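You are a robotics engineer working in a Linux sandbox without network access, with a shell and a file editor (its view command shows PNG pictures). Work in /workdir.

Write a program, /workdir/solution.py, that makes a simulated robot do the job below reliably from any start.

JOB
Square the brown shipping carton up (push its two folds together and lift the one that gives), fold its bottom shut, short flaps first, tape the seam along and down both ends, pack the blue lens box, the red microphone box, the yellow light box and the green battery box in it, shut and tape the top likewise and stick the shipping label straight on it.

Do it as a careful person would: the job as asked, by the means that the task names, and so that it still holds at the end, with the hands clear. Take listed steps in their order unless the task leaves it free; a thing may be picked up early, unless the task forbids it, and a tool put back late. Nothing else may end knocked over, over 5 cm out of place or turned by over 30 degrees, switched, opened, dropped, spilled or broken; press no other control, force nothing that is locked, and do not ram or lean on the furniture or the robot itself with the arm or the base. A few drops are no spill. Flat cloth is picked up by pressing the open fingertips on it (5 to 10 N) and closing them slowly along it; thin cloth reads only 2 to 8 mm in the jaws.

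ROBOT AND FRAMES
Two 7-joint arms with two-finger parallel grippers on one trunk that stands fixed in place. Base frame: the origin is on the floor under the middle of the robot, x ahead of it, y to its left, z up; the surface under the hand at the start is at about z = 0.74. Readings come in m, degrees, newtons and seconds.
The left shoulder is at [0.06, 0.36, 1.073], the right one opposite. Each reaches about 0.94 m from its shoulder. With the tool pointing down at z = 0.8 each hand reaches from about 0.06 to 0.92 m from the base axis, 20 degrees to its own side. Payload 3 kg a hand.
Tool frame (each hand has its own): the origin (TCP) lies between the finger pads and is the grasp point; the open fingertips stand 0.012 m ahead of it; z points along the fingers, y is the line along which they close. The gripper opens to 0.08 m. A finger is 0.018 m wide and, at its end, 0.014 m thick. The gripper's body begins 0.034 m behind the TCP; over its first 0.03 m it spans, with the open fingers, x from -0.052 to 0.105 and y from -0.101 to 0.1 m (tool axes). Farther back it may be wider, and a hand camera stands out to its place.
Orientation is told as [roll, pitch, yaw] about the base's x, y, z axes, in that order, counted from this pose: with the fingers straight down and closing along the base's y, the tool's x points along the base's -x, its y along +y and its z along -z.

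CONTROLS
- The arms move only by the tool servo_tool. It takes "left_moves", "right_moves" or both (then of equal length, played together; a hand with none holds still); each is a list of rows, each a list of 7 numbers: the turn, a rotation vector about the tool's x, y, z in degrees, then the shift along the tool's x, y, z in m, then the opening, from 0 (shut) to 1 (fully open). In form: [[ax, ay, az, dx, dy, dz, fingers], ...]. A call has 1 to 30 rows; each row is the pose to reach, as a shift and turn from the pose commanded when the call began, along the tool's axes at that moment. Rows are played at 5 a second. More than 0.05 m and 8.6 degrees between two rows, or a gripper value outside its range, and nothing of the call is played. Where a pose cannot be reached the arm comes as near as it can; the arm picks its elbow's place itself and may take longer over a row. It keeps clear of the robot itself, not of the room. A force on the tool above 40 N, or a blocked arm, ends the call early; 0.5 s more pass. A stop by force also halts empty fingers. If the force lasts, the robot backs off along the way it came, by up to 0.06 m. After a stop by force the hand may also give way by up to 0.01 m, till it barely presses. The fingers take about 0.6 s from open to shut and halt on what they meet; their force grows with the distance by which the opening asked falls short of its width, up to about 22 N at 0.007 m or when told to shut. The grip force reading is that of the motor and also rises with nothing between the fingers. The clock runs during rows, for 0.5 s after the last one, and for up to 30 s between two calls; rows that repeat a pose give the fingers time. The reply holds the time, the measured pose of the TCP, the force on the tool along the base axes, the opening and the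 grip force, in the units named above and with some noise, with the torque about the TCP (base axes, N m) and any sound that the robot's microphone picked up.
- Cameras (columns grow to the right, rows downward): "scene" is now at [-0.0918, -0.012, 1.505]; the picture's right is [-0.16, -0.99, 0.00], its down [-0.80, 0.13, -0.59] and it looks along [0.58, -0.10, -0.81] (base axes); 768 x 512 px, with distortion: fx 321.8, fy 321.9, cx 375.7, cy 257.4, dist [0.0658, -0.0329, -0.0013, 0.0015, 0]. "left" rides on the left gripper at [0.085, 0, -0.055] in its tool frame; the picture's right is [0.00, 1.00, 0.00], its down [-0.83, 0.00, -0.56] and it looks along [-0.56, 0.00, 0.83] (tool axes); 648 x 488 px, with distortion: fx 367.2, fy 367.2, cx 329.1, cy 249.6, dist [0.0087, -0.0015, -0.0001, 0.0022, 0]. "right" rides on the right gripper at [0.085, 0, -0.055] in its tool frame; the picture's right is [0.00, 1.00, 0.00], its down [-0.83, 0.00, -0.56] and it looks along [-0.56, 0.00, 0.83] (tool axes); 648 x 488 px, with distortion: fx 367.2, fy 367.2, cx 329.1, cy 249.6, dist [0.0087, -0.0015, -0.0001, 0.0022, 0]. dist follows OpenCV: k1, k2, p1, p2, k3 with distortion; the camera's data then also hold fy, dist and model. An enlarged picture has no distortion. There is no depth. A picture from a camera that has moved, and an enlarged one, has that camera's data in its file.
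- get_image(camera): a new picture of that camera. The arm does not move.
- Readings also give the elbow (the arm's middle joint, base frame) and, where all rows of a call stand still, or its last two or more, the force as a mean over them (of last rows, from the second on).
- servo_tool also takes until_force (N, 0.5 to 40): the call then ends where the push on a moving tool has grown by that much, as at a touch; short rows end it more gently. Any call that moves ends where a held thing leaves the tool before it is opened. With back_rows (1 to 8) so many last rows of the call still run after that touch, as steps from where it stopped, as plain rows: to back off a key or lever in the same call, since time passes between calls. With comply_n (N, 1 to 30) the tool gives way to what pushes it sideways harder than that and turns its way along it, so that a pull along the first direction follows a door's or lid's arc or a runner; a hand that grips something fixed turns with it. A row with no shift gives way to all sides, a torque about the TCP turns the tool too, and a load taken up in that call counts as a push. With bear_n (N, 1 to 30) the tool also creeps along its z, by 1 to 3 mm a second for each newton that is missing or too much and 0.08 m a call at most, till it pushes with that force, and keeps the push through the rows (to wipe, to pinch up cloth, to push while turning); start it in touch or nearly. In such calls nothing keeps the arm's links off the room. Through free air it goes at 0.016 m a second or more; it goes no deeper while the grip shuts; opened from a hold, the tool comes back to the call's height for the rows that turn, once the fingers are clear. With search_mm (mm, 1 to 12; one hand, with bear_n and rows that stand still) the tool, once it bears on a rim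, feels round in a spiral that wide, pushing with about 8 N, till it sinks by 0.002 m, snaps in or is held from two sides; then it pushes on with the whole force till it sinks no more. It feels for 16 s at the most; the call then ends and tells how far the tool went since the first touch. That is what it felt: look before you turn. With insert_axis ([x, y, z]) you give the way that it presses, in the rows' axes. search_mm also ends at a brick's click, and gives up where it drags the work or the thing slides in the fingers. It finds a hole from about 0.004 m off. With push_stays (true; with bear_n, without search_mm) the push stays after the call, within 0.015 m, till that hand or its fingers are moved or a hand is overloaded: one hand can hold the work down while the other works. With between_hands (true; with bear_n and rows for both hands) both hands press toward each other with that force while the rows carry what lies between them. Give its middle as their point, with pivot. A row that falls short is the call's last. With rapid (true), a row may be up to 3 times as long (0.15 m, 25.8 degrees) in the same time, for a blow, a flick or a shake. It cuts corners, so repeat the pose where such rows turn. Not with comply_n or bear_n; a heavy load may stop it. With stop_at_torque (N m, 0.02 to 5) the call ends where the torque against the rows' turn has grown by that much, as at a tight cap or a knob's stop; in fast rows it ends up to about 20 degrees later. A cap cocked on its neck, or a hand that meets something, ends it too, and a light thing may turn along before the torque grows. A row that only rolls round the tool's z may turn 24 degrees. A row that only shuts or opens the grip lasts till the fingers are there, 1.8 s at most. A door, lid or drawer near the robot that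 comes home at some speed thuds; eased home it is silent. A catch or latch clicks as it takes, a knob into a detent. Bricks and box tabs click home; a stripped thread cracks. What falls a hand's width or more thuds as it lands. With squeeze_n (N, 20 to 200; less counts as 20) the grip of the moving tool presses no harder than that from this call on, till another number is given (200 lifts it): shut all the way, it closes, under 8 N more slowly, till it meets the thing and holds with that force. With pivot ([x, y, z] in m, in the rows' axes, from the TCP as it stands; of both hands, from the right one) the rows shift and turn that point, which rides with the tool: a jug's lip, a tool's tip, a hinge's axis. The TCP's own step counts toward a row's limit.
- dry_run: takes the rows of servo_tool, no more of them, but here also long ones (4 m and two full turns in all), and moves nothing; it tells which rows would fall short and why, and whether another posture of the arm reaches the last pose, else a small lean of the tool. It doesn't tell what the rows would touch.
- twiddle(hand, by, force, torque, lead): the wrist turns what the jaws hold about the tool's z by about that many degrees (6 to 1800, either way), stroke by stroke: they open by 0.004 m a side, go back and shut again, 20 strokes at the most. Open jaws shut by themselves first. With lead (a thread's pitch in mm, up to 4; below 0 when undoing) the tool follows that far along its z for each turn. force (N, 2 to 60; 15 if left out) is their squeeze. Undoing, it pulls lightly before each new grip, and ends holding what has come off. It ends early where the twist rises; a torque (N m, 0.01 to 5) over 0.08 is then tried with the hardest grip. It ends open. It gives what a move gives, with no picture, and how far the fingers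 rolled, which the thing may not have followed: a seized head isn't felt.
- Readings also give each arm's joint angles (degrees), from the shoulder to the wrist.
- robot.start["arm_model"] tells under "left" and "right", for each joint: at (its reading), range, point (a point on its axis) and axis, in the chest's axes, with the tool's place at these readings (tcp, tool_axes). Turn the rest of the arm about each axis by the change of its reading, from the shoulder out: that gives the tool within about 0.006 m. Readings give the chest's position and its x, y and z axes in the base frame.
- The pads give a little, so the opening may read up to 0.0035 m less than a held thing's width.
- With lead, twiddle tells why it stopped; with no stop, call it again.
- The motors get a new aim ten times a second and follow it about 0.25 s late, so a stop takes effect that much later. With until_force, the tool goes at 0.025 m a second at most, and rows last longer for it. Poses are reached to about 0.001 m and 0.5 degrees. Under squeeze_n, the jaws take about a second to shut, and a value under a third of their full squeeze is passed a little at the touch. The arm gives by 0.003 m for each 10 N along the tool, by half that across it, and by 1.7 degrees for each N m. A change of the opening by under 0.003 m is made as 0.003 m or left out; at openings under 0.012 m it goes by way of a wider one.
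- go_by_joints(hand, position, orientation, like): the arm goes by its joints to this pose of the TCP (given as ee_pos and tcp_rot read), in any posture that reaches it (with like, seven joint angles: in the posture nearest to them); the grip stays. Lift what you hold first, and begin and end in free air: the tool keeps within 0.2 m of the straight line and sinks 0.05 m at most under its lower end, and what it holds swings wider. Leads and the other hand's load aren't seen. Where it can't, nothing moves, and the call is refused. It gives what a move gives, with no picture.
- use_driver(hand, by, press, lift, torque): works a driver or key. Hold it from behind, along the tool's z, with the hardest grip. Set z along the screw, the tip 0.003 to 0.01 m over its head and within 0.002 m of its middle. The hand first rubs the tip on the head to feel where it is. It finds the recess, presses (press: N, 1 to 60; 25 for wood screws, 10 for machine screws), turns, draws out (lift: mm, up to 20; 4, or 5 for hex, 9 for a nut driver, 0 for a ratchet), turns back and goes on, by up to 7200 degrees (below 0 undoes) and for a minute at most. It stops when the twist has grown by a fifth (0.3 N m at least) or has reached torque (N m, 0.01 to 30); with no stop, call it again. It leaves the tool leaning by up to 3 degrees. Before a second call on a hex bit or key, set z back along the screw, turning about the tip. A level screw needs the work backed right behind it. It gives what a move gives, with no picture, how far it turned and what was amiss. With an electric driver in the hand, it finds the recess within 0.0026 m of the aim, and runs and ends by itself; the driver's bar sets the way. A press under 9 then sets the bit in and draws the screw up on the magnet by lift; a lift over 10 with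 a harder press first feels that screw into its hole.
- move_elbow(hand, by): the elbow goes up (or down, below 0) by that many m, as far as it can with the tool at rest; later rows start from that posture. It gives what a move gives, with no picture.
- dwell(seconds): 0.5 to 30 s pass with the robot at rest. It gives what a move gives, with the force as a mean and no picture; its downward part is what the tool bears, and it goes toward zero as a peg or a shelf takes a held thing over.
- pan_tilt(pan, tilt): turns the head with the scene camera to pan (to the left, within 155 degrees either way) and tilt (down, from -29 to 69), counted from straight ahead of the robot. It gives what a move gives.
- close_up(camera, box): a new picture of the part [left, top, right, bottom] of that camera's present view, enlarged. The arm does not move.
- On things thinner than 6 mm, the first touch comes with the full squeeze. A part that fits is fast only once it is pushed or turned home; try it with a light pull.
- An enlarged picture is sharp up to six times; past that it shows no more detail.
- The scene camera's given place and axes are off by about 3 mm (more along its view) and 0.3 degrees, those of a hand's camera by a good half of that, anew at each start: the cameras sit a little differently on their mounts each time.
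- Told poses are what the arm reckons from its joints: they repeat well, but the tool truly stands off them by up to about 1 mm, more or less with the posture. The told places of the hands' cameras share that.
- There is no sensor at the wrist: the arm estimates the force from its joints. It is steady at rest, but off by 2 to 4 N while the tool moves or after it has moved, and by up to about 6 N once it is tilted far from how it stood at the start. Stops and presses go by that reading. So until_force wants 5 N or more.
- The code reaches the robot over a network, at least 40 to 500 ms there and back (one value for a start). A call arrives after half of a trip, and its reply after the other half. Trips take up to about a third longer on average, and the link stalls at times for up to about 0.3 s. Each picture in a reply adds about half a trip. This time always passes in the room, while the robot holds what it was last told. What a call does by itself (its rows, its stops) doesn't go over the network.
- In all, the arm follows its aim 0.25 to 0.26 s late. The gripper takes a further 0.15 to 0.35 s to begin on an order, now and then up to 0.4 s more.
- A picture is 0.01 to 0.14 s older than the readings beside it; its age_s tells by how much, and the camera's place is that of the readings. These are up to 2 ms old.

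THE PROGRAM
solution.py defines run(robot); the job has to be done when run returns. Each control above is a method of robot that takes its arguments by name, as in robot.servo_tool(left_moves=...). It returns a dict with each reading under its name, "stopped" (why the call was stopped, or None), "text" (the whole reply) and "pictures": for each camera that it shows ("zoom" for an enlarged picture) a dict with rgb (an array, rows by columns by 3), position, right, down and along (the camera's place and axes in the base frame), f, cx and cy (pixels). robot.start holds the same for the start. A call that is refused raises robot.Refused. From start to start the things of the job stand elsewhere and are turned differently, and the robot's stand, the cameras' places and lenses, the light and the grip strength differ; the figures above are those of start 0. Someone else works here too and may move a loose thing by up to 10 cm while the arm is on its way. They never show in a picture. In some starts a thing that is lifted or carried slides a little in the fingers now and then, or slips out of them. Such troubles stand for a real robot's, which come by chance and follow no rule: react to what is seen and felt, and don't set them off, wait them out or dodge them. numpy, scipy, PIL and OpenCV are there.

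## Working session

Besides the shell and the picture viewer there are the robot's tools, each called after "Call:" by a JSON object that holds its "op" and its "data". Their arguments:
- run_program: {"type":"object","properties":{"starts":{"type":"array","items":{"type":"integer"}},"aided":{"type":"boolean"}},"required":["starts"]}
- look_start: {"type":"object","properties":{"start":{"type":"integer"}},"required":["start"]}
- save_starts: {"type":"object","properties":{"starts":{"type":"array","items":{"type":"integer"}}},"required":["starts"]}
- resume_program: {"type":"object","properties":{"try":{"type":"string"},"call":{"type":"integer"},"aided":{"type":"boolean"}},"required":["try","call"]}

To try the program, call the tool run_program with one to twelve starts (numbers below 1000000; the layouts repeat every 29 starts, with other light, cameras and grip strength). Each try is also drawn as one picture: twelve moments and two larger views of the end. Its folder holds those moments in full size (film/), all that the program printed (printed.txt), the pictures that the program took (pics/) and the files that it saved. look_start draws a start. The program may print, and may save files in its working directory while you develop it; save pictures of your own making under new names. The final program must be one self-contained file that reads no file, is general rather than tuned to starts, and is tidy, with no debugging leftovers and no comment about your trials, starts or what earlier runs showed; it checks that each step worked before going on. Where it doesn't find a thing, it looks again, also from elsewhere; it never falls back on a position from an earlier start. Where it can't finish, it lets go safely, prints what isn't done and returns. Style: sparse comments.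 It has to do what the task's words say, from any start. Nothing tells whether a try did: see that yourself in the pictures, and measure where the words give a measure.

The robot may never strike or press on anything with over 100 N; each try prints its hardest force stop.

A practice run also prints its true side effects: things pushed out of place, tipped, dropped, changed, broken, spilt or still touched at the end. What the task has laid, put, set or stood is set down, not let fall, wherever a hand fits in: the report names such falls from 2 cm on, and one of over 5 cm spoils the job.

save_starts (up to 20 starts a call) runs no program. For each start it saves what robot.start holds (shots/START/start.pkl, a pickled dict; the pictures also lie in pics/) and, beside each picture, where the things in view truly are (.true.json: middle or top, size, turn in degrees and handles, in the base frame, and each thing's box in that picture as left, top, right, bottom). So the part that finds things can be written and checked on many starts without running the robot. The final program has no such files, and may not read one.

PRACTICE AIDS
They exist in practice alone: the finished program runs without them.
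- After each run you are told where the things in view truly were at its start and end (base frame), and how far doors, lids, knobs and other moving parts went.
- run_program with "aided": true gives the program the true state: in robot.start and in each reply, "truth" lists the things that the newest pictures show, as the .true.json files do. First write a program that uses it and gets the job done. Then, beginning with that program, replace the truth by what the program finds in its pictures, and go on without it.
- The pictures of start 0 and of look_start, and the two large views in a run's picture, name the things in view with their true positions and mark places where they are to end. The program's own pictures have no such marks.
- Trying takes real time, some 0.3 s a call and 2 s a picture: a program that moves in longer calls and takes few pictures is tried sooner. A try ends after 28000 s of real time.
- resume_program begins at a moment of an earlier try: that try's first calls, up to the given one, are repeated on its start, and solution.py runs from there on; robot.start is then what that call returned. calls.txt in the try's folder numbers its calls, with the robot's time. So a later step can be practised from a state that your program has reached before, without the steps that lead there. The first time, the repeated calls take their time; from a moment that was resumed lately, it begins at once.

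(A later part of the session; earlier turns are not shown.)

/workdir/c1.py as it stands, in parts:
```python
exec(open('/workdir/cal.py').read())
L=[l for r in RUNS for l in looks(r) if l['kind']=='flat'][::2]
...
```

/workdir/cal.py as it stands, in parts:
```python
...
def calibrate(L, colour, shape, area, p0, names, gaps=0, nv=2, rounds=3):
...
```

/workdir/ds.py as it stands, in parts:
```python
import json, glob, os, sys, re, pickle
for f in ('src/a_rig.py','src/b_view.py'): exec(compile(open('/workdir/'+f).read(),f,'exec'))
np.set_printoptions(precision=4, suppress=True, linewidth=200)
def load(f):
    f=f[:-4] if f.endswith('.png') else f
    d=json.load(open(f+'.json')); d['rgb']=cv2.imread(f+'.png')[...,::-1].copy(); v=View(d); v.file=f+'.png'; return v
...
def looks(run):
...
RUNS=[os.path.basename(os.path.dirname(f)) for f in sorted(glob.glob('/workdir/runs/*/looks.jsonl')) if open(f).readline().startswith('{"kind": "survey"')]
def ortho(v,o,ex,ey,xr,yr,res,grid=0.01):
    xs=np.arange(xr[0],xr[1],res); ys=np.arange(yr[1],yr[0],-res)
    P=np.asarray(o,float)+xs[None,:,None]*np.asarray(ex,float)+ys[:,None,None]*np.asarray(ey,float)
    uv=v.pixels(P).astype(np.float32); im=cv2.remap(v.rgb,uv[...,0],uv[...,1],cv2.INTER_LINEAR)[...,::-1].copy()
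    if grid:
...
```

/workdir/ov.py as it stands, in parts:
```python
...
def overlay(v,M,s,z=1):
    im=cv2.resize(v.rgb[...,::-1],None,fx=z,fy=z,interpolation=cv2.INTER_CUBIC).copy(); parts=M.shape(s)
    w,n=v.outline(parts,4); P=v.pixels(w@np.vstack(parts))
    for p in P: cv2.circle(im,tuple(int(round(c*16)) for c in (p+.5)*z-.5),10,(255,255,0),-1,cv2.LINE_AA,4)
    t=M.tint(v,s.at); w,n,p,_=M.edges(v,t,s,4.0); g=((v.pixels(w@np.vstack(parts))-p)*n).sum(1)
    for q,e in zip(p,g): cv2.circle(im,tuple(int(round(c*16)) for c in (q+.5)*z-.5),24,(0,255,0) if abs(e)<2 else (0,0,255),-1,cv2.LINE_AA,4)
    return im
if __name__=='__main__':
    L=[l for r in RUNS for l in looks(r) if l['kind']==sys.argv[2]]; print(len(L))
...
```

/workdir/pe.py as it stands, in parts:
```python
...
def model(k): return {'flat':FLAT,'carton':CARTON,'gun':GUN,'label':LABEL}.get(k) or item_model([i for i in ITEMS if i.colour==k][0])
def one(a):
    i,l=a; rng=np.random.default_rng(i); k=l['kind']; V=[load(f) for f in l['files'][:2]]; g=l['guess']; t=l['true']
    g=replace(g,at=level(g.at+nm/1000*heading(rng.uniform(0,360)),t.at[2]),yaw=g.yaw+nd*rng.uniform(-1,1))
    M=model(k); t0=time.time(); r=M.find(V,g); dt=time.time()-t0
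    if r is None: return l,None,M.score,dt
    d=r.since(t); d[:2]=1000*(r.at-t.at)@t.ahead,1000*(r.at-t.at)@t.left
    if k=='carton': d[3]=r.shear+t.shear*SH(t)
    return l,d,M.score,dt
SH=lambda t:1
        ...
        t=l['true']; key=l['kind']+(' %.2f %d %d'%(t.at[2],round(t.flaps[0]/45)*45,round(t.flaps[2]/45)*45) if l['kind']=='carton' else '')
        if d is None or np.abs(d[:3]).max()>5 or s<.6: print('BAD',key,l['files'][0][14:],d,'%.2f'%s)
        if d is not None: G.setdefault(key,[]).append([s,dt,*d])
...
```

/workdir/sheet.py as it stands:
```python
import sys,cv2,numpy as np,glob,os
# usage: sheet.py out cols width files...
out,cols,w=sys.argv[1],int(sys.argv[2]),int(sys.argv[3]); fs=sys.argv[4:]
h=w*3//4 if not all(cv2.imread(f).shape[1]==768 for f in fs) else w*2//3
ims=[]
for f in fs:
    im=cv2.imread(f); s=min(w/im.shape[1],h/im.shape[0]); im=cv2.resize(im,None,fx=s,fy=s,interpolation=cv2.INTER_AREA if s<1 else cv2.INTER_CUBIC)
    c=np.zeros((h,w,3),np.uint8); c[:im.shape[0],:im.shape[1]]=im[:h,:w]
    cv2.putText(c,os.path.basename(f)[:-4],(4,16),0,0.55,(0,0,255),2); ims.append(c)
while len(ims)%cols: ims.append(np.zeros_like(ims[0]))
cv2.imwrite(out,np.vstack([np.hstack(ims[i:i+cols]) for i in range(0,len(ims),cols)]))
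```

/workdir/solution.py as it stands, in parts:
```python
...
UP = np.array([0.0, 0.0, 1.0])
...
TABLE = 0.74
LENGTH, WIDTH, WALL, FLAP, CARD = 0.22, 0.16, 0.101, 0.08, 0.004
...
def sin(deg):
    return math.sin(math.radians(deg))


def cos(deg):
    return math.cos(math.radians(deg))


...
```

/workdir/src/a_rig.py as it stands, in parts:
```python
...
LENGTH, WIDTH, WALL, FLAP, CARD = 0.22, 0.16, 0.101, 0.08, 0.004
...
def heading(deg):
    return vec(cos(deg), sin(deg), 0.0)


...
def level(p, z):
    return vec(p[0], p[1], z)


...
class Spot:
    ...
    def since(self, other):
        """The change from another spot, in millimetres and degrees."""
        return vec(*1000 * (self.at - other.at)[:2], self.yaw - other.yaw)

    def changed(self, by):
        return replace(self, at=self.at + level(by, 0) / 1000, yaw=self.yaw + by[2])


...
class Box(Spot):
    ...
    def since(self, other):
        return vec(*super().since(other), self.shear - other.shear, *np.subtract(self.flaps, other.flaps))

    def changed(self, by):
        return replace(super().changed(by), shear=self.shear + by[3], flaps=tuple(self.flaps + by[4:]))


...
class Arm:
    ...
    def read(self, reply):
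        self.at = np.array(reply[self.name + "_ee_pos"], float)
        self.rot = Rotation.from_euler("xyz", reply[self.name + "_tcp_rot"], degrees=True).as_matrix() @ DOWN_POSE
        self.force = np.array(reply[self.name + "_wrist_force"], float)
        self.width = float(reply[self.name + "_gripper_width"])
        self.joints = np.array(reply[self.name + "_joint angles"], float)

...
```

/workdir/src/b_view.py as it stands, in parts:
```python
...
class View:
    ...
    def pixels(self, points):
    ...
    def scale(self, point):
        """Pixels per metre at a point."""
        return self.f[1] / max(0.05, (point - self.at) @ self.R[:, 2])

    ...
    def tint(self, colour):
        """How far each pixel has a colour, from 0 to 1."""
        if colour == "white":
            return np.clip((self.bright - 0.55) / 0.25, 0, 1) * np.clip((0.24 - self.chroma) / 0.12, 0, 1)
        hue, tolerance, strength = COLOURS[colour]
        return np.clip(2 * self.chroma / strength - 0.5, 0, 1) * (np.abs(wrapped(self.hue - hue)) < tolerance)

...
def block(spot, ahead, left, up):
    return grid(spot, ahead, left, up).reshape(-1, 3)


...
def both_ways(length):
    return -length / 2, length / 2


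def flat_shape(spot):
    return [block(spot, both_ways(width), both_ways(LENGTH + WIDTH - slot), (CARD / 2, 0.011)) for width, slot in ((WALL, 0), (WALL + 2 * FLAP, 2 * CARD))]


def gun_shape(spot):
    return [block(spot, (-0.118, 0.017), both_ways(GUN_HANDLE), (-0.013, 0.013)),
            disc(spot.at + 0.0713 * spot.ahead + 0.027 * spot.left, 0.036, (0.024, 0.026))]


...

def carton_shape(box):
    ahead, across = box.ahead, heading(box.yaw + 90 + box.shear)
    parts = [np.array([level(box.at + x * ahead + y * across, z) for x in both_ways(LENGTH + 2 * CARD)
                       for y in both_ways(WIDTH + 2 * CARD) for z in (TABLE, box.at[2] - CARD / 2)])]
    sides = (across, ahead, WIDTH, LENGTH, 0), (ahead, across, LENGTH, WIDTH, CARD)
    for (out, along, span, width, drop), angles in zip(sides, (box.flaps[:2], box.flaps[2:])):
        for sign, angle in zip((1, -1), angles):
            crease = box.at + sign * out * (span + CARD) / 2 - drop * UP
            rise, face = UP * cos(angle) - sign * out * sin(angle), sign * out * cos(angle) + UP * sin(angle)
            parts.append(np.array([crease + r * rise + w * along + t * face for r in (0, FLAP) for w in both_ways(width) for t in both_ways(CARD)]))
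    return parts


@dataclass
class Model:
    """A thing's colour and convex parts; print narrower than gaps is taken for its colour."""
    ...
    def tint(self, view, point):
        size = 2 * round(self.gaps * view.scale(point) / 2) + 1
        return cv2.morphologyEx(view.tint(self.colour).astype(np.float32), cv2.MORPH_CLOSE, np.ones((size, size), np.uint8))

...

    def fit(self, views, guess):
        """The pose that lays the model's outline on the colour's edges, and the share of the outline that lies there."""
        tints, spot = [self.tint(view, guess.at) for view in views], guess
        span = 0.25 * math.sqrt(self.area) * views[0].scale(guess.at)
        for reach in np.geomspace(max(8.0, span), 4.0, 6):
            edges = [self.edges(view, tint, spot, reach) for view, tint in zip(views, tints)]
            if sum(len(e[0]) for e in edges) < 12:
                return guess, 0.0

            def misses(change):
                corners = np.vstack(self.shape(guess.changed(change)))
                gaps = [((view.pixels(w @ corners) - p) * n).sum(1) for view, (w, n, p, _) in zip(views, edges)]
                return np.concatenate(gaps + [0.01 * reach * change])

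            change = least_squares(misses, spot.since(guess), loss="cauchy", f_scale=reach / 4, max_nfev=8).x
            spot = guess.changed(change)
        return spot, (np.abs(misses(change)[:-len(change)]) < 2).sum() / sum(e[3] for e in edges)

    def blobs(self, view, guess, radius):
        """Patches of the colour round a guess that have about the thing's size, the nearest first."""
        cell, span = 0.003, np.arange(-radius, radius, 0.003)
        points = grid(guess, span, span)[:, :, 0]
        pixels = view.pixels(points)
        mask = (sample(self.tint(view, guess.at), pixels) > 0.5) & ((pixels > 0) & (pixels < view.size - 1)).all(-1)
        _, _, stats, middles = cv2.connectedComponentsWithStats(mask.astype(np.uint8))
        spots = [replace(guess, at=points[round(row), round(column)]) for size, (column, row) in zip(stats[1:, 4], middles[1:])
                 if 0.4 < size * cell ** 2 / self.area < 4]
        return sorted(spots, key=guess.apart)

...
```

View /workdir/v/a.png

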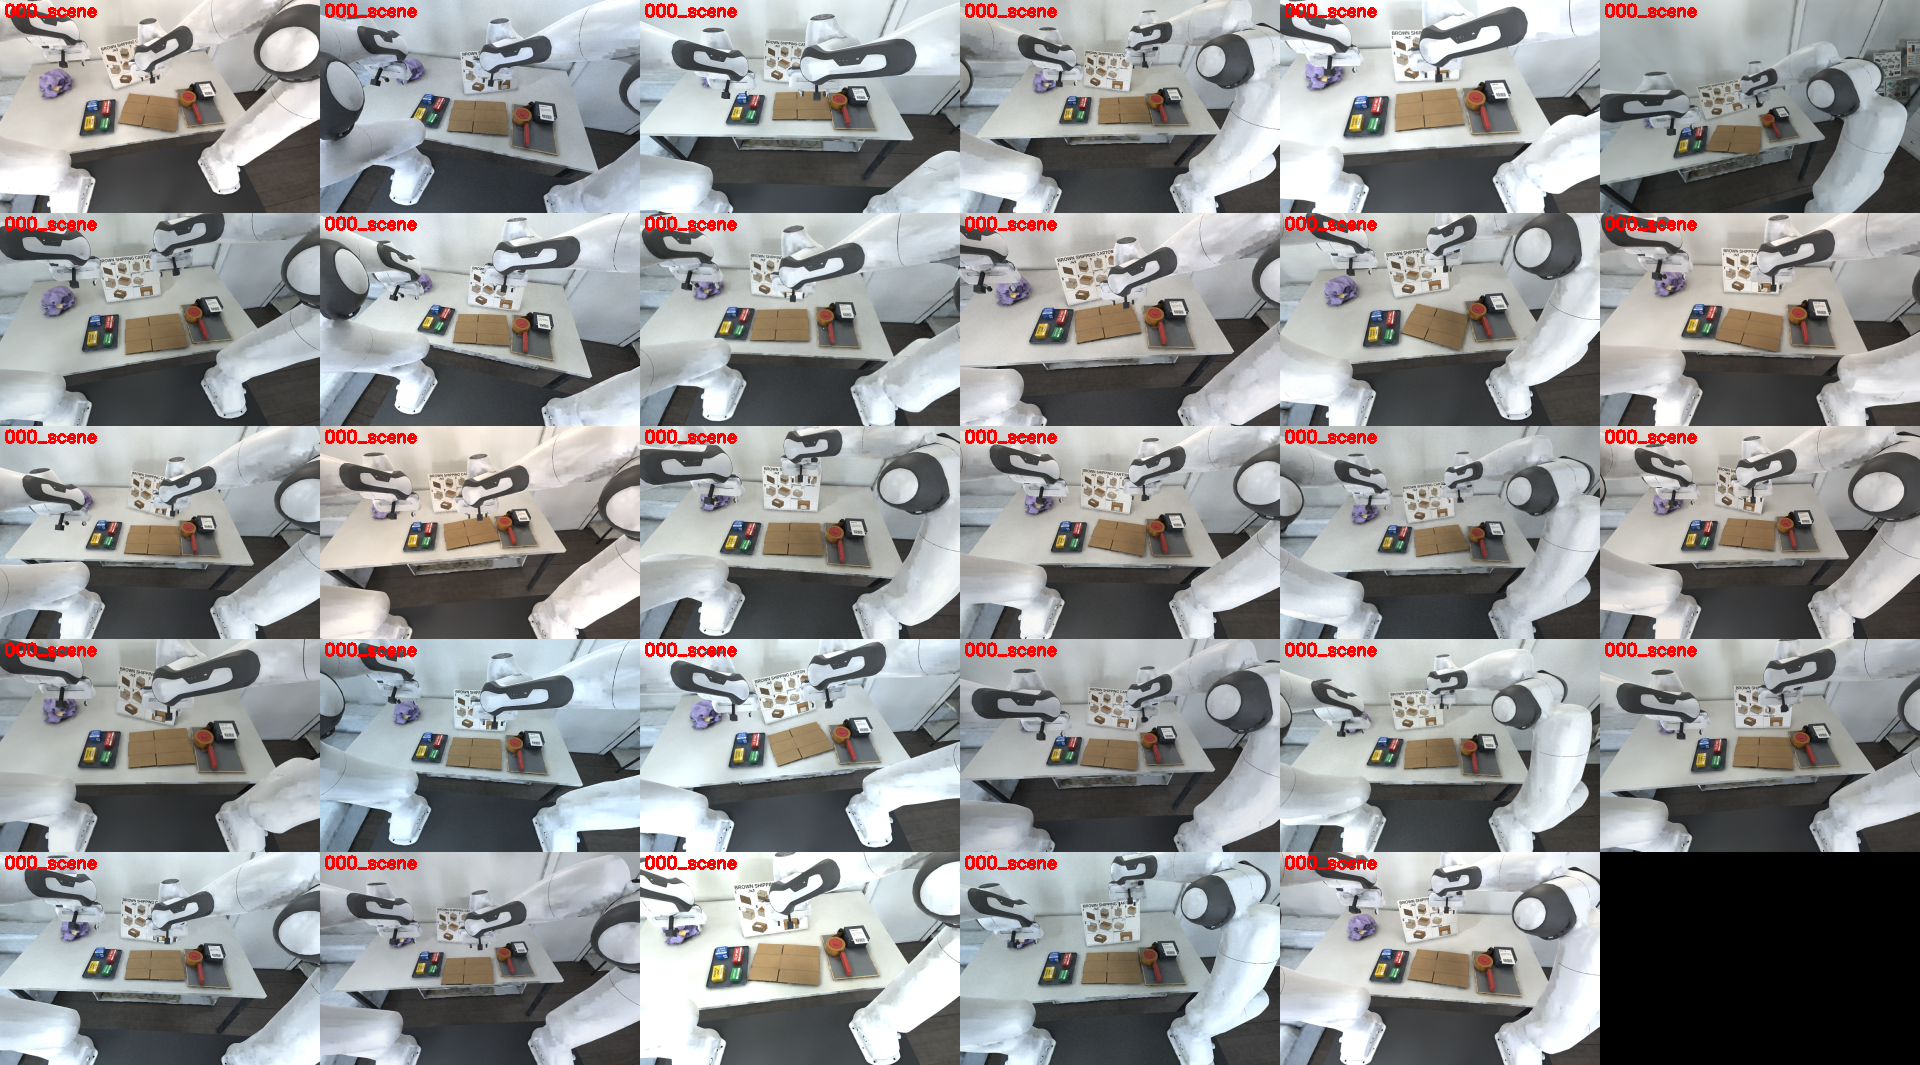

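```bash
cd /workdir; cat > c2.py <<'E'
exec(open('/workdir/cal.py').read())
L=[l for r in RUNS for l in looks(r) if l['kind']=='carton'][int(sys.argv[1])::3]
for l in L:
    t=l['true']; l['true']=replace(t,shear=t.shear*(-1 if t.at[2]>.9 else 1))
def shape(box,p):
    Lw,Wo,Lo,Ww,wl,ws,fl,fs,hl,hs,zt,drop=p
    ahead, across = box.ahead, heading(box.yaw + 90 + box.shear)
    parts = [np.array([level(box.at + x * ahead + y * across, z) for a,b in ((Lw,Wo),(Lo,Ww)) for x in both_ways(a) for y in both_ways(b) for z in (TABLE, box.at[2] + zt)])]
    sides = (across, ahead, hl, wl, 0, fl), (ahead, across, hs, ws, drop, fs)
    for (out, along, span, width, drop, f), angles in zip(sides, (box.flaps[:2], box.flaps[2:])):
        for sign, angle in zip((1, -1), angles):
            crease = box.at + sign * out * span / 2 - drop * UP
            rise, face = UP * cos(angle) - sign * out * sin(angle), sign * out * cos(angle) + UP * sin(angle)
            parts.append(np.array([crease + r * rise + w * along + t * face for r in (0, f) for w in both_ways(width) for t in both_ways(CARD)]))
    return parts
p,data=calibrate(L,'card',shape,0.06,[.22,.168,.228,.16,.212,.152,.08,.08,.164,.224,-.002,.004],'Lw Wo Lo Ww wl ws fl fs hl hs zt drop'.split(),rounds=5)
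for l,V,T,s in data[:14]: print(l['true'].at[2],np.round(l['true'].flaps),round(l['true'].shear,1),s.since(l['true']).round(1))
E
time (python3 c2.py 0 > /tmp/o0 & python3 c2.py 1 > /tmp/o1; wait); cat /tmp/o0; head -6 /tmp/o1
```

```text
0 score 0.58/0.68 Lw=0.2180 Wo=0.1655 Lo=0.2270 Ww=0.1579 wl=0.2126 ws=0.1500 fl=0.0801 fs=0.0802 hl=0.1641 hs=0.2245 zt=-0.0018 drop=0.0041
1 score 0.63/0.80 Lw=0.2170 Wo=0.1645 Lo=0.2267 Ww=0.1573 wl=0.2131 ws=0.1494 fl=0.0800 fs=0.0801 hl=0.1638 hs=0.2245 zt=-0.0021 drop=0.0037
2 score 0.63/0.80 Lw=0.2161 Wo=0.1641 Lo=0.2264 Ww=0.1573 wl=0.2133 ws=0.1491 fl=0.0800 fs=0.0799 hl=0.1635 hs=0.2245 zt=-0.0022 drop=0.0034
3 score 0.68/0.80 Lw=0.2154 Wo=0.1640 Lo=0.2261 Ww=0.1575 wl=0.2135 ws=0.1490 fl=0.0800 fs=0.0799 hl=0.1634 hs=0.2244 zt=-0.0022 drop=0.0033
4 score 0.68/0.80 Lw=0.2148 Wo=0.1639 Lo=0.2260 Ww=0.1576 wl=0.2136 ws=0.1491 fl=0.0800 fs=0.0798 hl=0.1633 hs=0.2244 zt=-0.0023 drop=0.0031
mean [-0.4 -0.  -0.1  0.1  5.8  4.2 -6.7 -5.9] sd [ 0.9  0.6  0.5  1.2 20.5 15.4 15.6 20. ]
0.9219999999999999 [0. 0. 0. 0.] 3.5 [ 0.5  0.3 -0.9  0.8 -2.4  2.1  0.3  0.9]
0.9219999999999999 [44. 43. 93. 92.] -2.4 [  0.6   0.3   0.1   0.2  -0.1   0.9 -15.2  16.6]
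0.843 [-42. -41.   0.  -0.] 2.4 [ 1.1  0.5 -0.6  0.9 42.2 43.8  0.7 -0.1]
0.9219999999999999 [0. 0. 0. 0.] 2.6 [-0.7 -0.5 -0.2  0.7 -4.9 -1.  -1.  -0.5]
0.9219999999999999 [43. 43. 93. 92.] -2.4 [ -1.   -0.5   0.1   0.6  -0.5   0.3 -34.1 -33.2]
0.843 [-41. -41.   0.  -0.] 2.4 [-1.3  0.1 -0.1  0.9 38.8 42.5 -1.3  0.1]
0.9219999999999999 [43. 43. 93. 91.] -2.4 [ -0.3  -1.3  -0.4   0.7  -0.7   0.  -34.8 -33.7]
0.843 [ 1.  0.  0. -0.] 2.4 [-0.7 -0.2 -0.6  0.8 -3.8 -0.9 -1.2  0. ]
0.9219999999999999 [0. 0. 0. 0.] 2.4 [-0.8  0.5  1.4 -1.9  4.1 -2.1 -1.1  0.3]
0.9219999999999999 [42. 44. 93. 91.] -2.4 [ -0.6   0.4   0.1  -2.4   1.8   0.6   7.1 -16.6]
0.843 [-42. -41.  -0.   0.] 2.4 [-1.5  0.7  0.6 -1.5 -1.5 44.9 -1.4  0.9]
0.9219999999999999 [ 0.  0. 94. 92.] -1.2 [  0.7   0.7   0.2   0.6   0.1   1.4 -25.8 -28.4]
0.9219999999999999 [90. 90. 93. 92.] -2.4 [  1.2   0.4  -0.1   0.8 -10.2 -10.3  -3.9  -9.5]
0.9219999999999999 [0. 0. 0. 0.] 1.9 [-1.  -0.3 -0.7  0.7 -5.4 -1.1 -1.2 -0.5]
0 score 0.57/0.68 Lw=0.2177 Wo=0.1655 Lo=0.2269 Ww=0.1581 wl=0.2126 ws=0.1501 fl=0.0801 fs=0.0790 hl=0.1637 hs=0.2245 zt=-0.0015 drop=0.0031
1 score 0.67/0.79 Lw=0.2158 Wo=0.1647 Lo=0.2263 Ww=0.1577 wl=0.2129 ws=0.1495 fl=0.0802 fs=0.0785 hl=0.1635 hs=0.2243 zt=-0.0013 drop=0.0026
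2 score 0.70/0.81 Lw=0.2142 Wo=0.1644 Lo=0.2260 Ww=0.1577 wl=0.2130 ws=0.1491 fl=0.0802 fs=0.0782 hl=0.1633 hs=0.2242 zt=-0.0012 drop=0.0022
3 score 0.68/0.81 Lw=0.2128 Wo=0.1643 Lo=0.2257 Ww=0.1578 wl=0.2131 ws=0.1489 fl=0.0803 fs=0.0780 hl=0.1632 hs=0.2242 zt=-0.0012 drop=0.0020
4 score 0.67/0.82 Lw=0.2117 Wo=0.1643 Lo=0.2256 Ww=0.1580 wl=0.2132 ws=0.1488 fl=0.0803 fs=0.0779 hl=0.1632 hs=0.2241 zt=-0.0011 drop=0.0019
mean [-0.5  0.1 -0.1  0.1 10.2  9.5  1.3 -5. ] sd [ 0.9  0.6  0.6  1.2 24.5 21.7 24.4 23. ]
real	0m29.650s
user	0m57.297s
sys	0m0.877s
```

```bash
cd /workdir; python3 - <<'E'
s=open('src/b_view.py').read()
a=s.index('def flat_shape'); b=s.index('def gun_shape')
s=s[:a]+'''def flat_shape(spot):
    end, width = (LENGTH + WIDTH) / 2 - CARD, both_ways(WALL + 2 * FLAP)
    return [block(spot, both_ways(WALL), both_ways(LENGTH + WIDTH), (0, 0.01)), block(spot, width, (-end, end), (0, 0.006)),
            block(spot, width, (-end, LENGTH - 2 * CARD - end), (0.01, 0.014))]


'''+s[b:]
a=s.index('def carton_shape'); b=s.index('@dataclass\nclass Model')
s=s[:a]+'''def carton_shape(box):
    ahead, across = box.ahead, heading(box.yaw + 90 + box.shear)
    parts = [np.array([level(box.at + x * ahead + y * across, z) for x in both_ways(LENGTH + CARD)
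                       for y in both_ways(WIDTH + CARD) for z in (TABLE, box.at[2] - CARD / 2)])]
    sides = (across, ahead, WIDTH, LENGTH - 2 * CARD, 0), (ahead, across, LENGTH, WIDTH - 2.5 * CARD, CARD)
    for (out, along, span, width, drop), angles in zip(sides, (box.flaps[:2], box.flaps[2:])):
        for sign, angle in zip((1, -1), angles):
            crease = box.at + sign * out * (span + CARD) / 2 - drop * UP
            rise, face = UP * cos(angle) - sign * out * sin(angle), sign * out * cos(angle) + UP * sin(angle)
            parts.append(np.array([crease + r * rise + w * along + t * face for r in (0, FLAP) for w in both_ways(width) for t in both_ways(CARD)]))
    return parts


'''+s[b:]
open('src/b_view.py','w').write(s)
s=open('src/a_rig.py').read()
s=s.replace("self.shear - other.shear, *np.subtract(self.flaps, other.flaps))","self.shear - other.shear)").replace(", flaps=tuple(self.flaps + by[4:]))",")")
open('src/a_rig.py','w').write(s)
s=open('pe.py').read()
s=s.replace("d[3]=r.shear+t.shear*SH(t)","d[3]=r.shear-t.shear*(-1 if t.at[2]>.9 else 1)")
s=s.replace("    M=model(k);","    if k=='carton': g=replace(g,shear=0)\n    M=model(k);")
s=s.replace("or s<.6: print","or s<.5: print")
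open('pe.py','w').write(s)
E
python3 pe.py flat,carton 10 5 | cut -c1-150 | tail -32
```

```text
flat                 n31 score 0.57/0.74 t0.3 mean [-0.5  0.5  0. ] sd [1.5 0.9 0.3]
carton 0.92 0 0      n11 score 0.66/0.80 t0.4 mean [-0.3  0.3 -0.2  0.1] sd [0.8 0.5 1.2 1. ]
carton 0.92 0 90     n11 score 0.67/0.77 t0.4 mean [-0.6  0.1 -0.   0.2] sd [1.  0.7 0.7 0.8]
carton 0.92 45 90    n22 score 0.55/0.73 t0.5 mean [-0.3 -0.1 -0.   0. ] sd [0.8 0.7 0.2 1.1]
carton 0.92 90 90    n11 score 0.60/0.66 t0.5 mean [-0.4  0.1  0.2  0.1] sd [1.2 1.1 0.2 1. ]
carton 0.84 0 0      n10 score 0.60/0.78 t0.4 mean [-0.5  0.2 -0.2  0.1] sd [0.5 0.9 1.2 1.2]
carton 0.84 -45 0    n17 score 0.64/0.71 t0.4 mean [-0.5  0.2 -0.1 -0.1] sd [0.9 0.8 0.6 0.9]
carton 0.84 45 90    n8 score 0.51/0.79 t0.4 mean [-0.3 -0.2 -0.1  0.3] sd [0.7 0.8 0.2 1.3]
carton 0.84 90 90    n6 score 0.61/0.74 t0.4 mean [-0.6 -0.3 -0.1  0. ] sd [0.4 1.1 0.4 0.9]
```

```bash
cd /workdir; cat > worst.py <<'E'
exec(open('/workdir/ov.py').read().replace("__name__=='__main__'","0"))
k=sys.argv[1]; L=[l for r in RUNS for l in looks(r) if l['kind']==k]; R=[]
for l in L:
    V=[load(f) for f in l['files'][:2]]; M=model(k); t=l['true']; s,sc=M.fit(V,replace(t,shear=0) if k=='carton' else t); R.append((sc,l,s))
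R.sort(key=lambda r:r[0]); rows=[]; seen=set()
for sc,l,s in R:
    if l['run'][3:] in seen: continue
    seen.add(l['run'][3:]); V=[load(f) for f in l['files'][:2]]; print(l['files'][0],sc,s.since(l['true']))
    rows.append(np.hstack([overlay(v,M,s) for v in V]+[np.repeat((M.tint(v,s.at)*255).astype(np.uint8)[...,None],3,2) for v in V]))
    if len(rows)==3: break
cv2.imwrite('v/a.png',cv2.resize(np.vstack(rows),None,fx=.7,fy=.7,interpolation=cv2.INTER_AREA))
E
python3 worst.py carton
```

```text
/workdir/runs/041_start50/pics/114_left.png 0.5925925925925926 [-1.1114  1.0457 -0.0998 -6.5858]
/workdir/runs/046_start47/pics/063_left.png 0.6147058823529412 [-0.5996 -0.2187 -0.1878 -6.3918]
/workdir/runs/039_start30/pics/109_left.png 0.6438746438746439 [ 1.7563  1.9547  0.0625 -4.4864]
```

View /workdir/v/a.png

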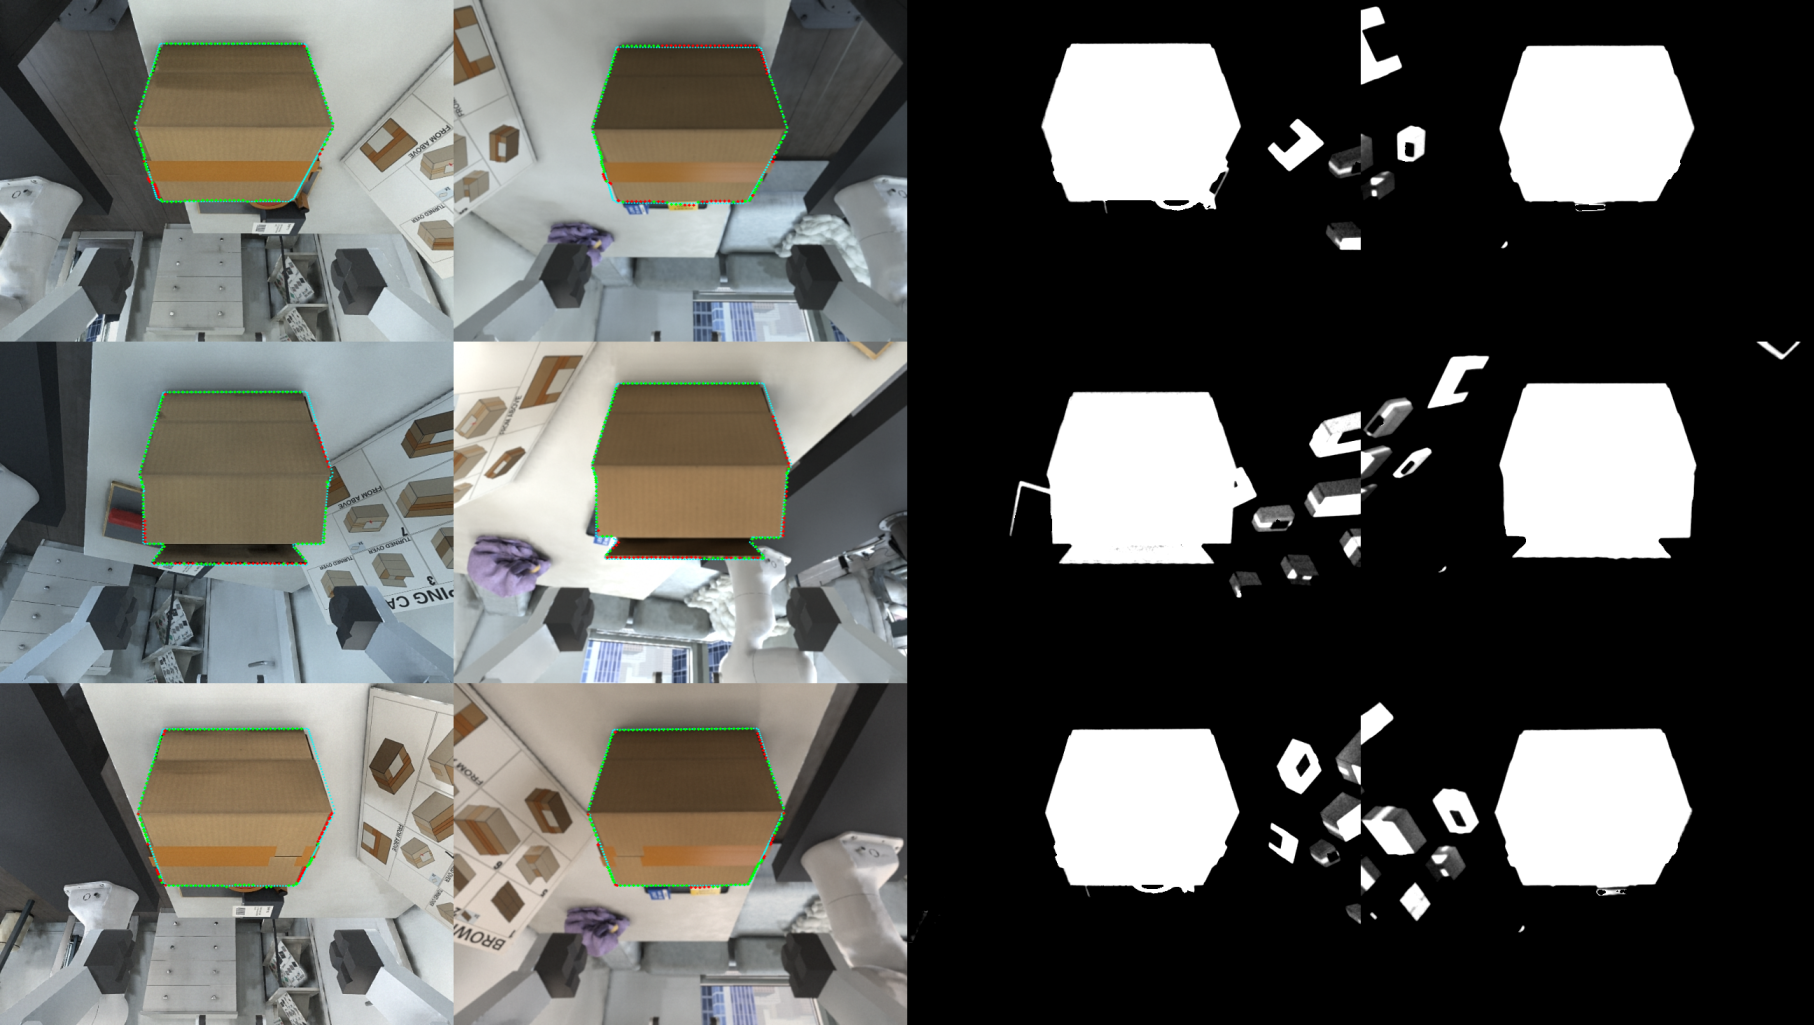

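```bash
cd /workdir; python3 - <<'E'
s=open('src/b_view.py').read()
a=s.index('    def fit(self'); b=s.index('    def blobs')
s=s[:a]+'''    def fit(self, views, guess):
        """The pose that lays the model's outline on the colour's edges, and the share of the outline that lies there."""
        tints, spot = [self.tint(view, guess.at) for view in views], guess
        size = math.sqrt(self.area) * views[0].scale(guess.at)
        close = 1.5 + 0.01 * size
        for reach in np.geomspace(max(8.0, size / 4), 1.5 * close, 6):
            edges = [self.edges(view, tint, spot, reach) for view, tint in zip(views, tints)]
            if sum(len(e[0]) for e in edges) < 12:
                return guess, 0.0

            def misses(change):
                corners = np.vstack(self.shape(guess.changed(change)))
                gaps = [((view.pixels(w @ corners) - p) * n).sum(1) for view, (w, n, p, _) in zip(views, edges)]
                return np.concatenate(gaps + [0.01 * reach * change])

            change = least_squares(misses, spot.since(guess), loss="cauchy", f_scale=reach / 4, max_nfev=8).x
            spot = guess.changed(change)
        return spot, (np.abs(misses(change)[:-len(change)]) < close).sum() / sum(e[3] for e in edges)

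'''+s[b:]
open('src/b_view.py','w').write(s)
E
python3 pe.py flat,carton,gun,label,blue,red,yellow,green 10 5 | cut -c1-150 | tail -32
python3 - <<'E'
exec(open('/workdir/ds.py').read())
L=[l for r in RUNS for l in looks(r) if l['kind']=='survey']
print([(l['run'],l['files'][0][-14:],l['files'][1][-14:]) for l in L][:3])
seen={l['run'][3:]:l for l in L}
os.system('cd /workdir; python3 sheet.py v/a.png 4 480 '+' '.join(f for l in seen.values() for f in l['files']))
E
```

```text
flat                 n31 score 0.86/0.98 t0.1 mean [-0.3  0.7 -0. ] sd [1.1 0.8 0.3]
carton 0.92 0 0      n11 score 0.92/0.96 t0.1 mean [-0.3  0.2 -0.2  0.1] sd [0.8 0.4 1.1 1. ]
carton 0.92 0 90     n11 score 0.93/0.95 t0.1 mean [-0.6  0.1 -0.1  0.3] sd [1.  0.6 0.7 0.8]
carton 0.92 45 90    n22 score 0.81/0.93 t0.1 mean [-0.4 -0.  -0.1  0.1] sd [0.8 0.7 0.2 1.1]
gun                  n16 score 0.92/0.93 t0.1 mean [-1.3  0.7  0.1] sd [1.5 1.9 0.2]
carton 0.92 90 90    n11 score 0.82/0.85 t0.1 mean [-0.4  0.1  0.1  0.2] sd [1.1 1.  0.1 1. ]
carton 0.84 0 0      n10 score 0.86/0.93 t0.1 mean [-0.5  0.2 -0.2  0.1] sd [0.5 0.8 1.1 1.1]
carton 0.84 -45 0    n17 score 0.87/0.91 t0.1 mean [-0.5  0.2 -0.1 -0.1] sd [0.8 0.7 0.6 0.9]
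blue                 n8 score 0.59/0.69 t0.1 mean [-0.4 -0.   0.1] sd [1.6 0.9 0.3]
red                  n8 score 0.98/1.00 t0.0 mean [-0.2  0.2  0.1] sd [1.8 1.  0.1]
yellow               n8 score 0.82/0.98 t0.0 mean [0.3 0.2 0.1] sd [1.1 1.  0.1]
green                n8 score 0.70/0.71 t0.0 mean [ 0.  -0.4  0.1] sd [1.9 0.8 0.1]
carton 0.84 45 90    n8 score 0.74/0.95 t0.1 mean [-0.4 -0.2 -0.1  0.3] sd [0.7 0.8 0.2 1.3]
carton 0.84 90 90    n6 score 0.87/0.89 t0.1 mean [-0.5 -0.3 -0.1  0. ] sd [0.5 0.9 0.3 1. ]
label                n4 score 0.78/0.78 t0.0 mean [-0.4 -0.1  0.2] sd [1.8 0.9 0.1]
[('039_start30', '/002_scene.png', 's/003_zoom.png'), ('039_start34', '/002_scene.png', 's/003_zoom.png'), ('041_start30', '/002_scene.png', 's/003_zoom.png')]
```

View /workdir/v/a.png

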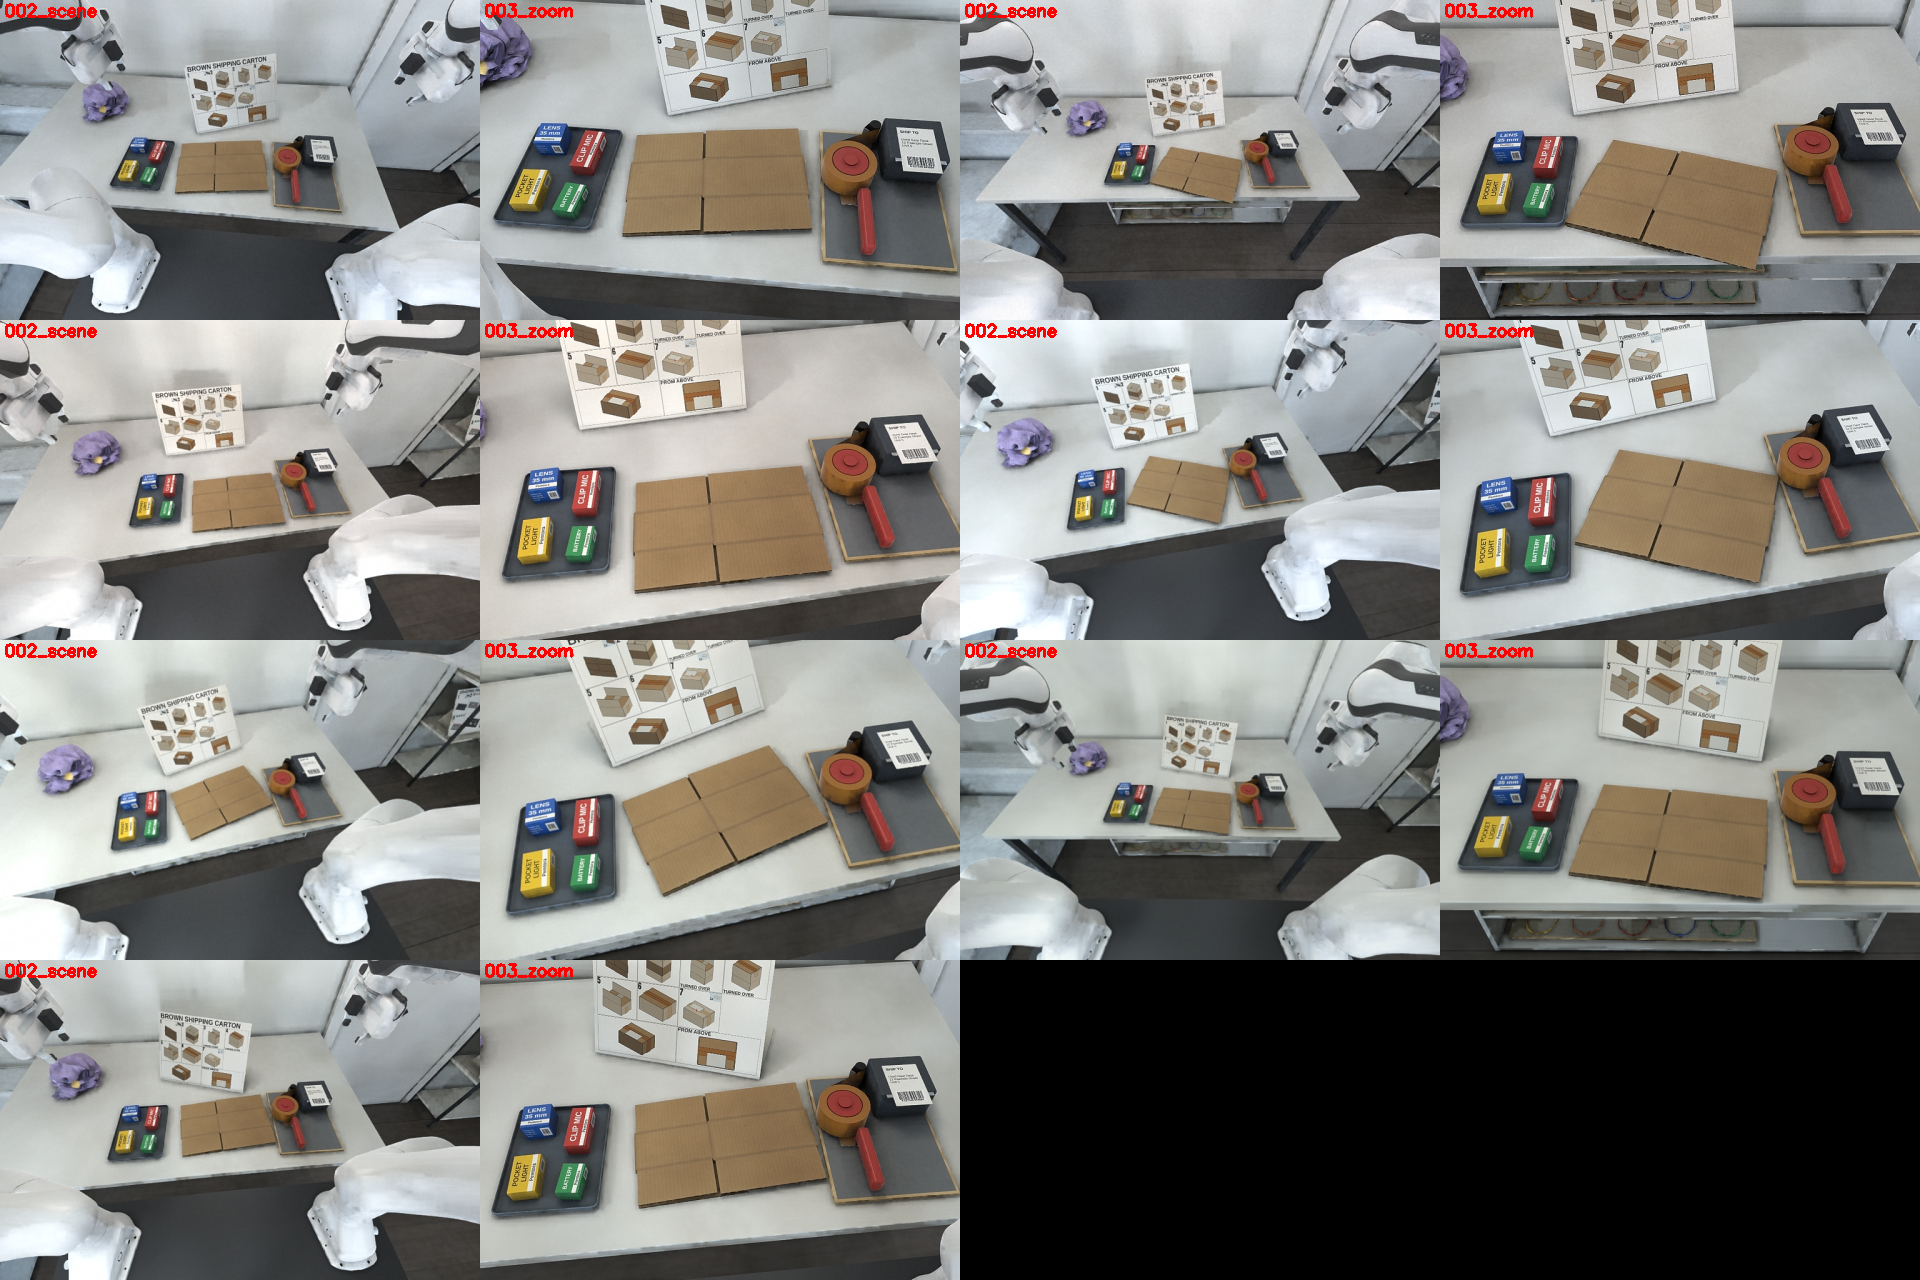

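```bash
cd /workdir; cat > w2.py <<'E'
exec(open('/workdir/ov.py').read().replace("__name__=='__main__'","0"))
ims=[]
for k in ('blue','green','label'):
    L=[l for r in RUNS for l in looks(r) if l['kind']==k]; l=L[-1]; v=load(l['files'][0]); M=model(k); s,sc=M.fit([v],l['true']); print(k,sc)
    ims.append(np.vstack([overlay(v,M,s),np.repeat((M.tint(v,s.at)*255).astype(np.uint8)[...,None],3,2)]))
cv2.imwrite('v/a.png',cv2.resize(np.hstack(ims),None,fx=.8,fy=.8,interpolation=cv2.INTER_AREA))
E
python3 w2.py
```

```text
blue 0.8074074074074075
green 0.9933333333333333
label 0.783625730994152
```

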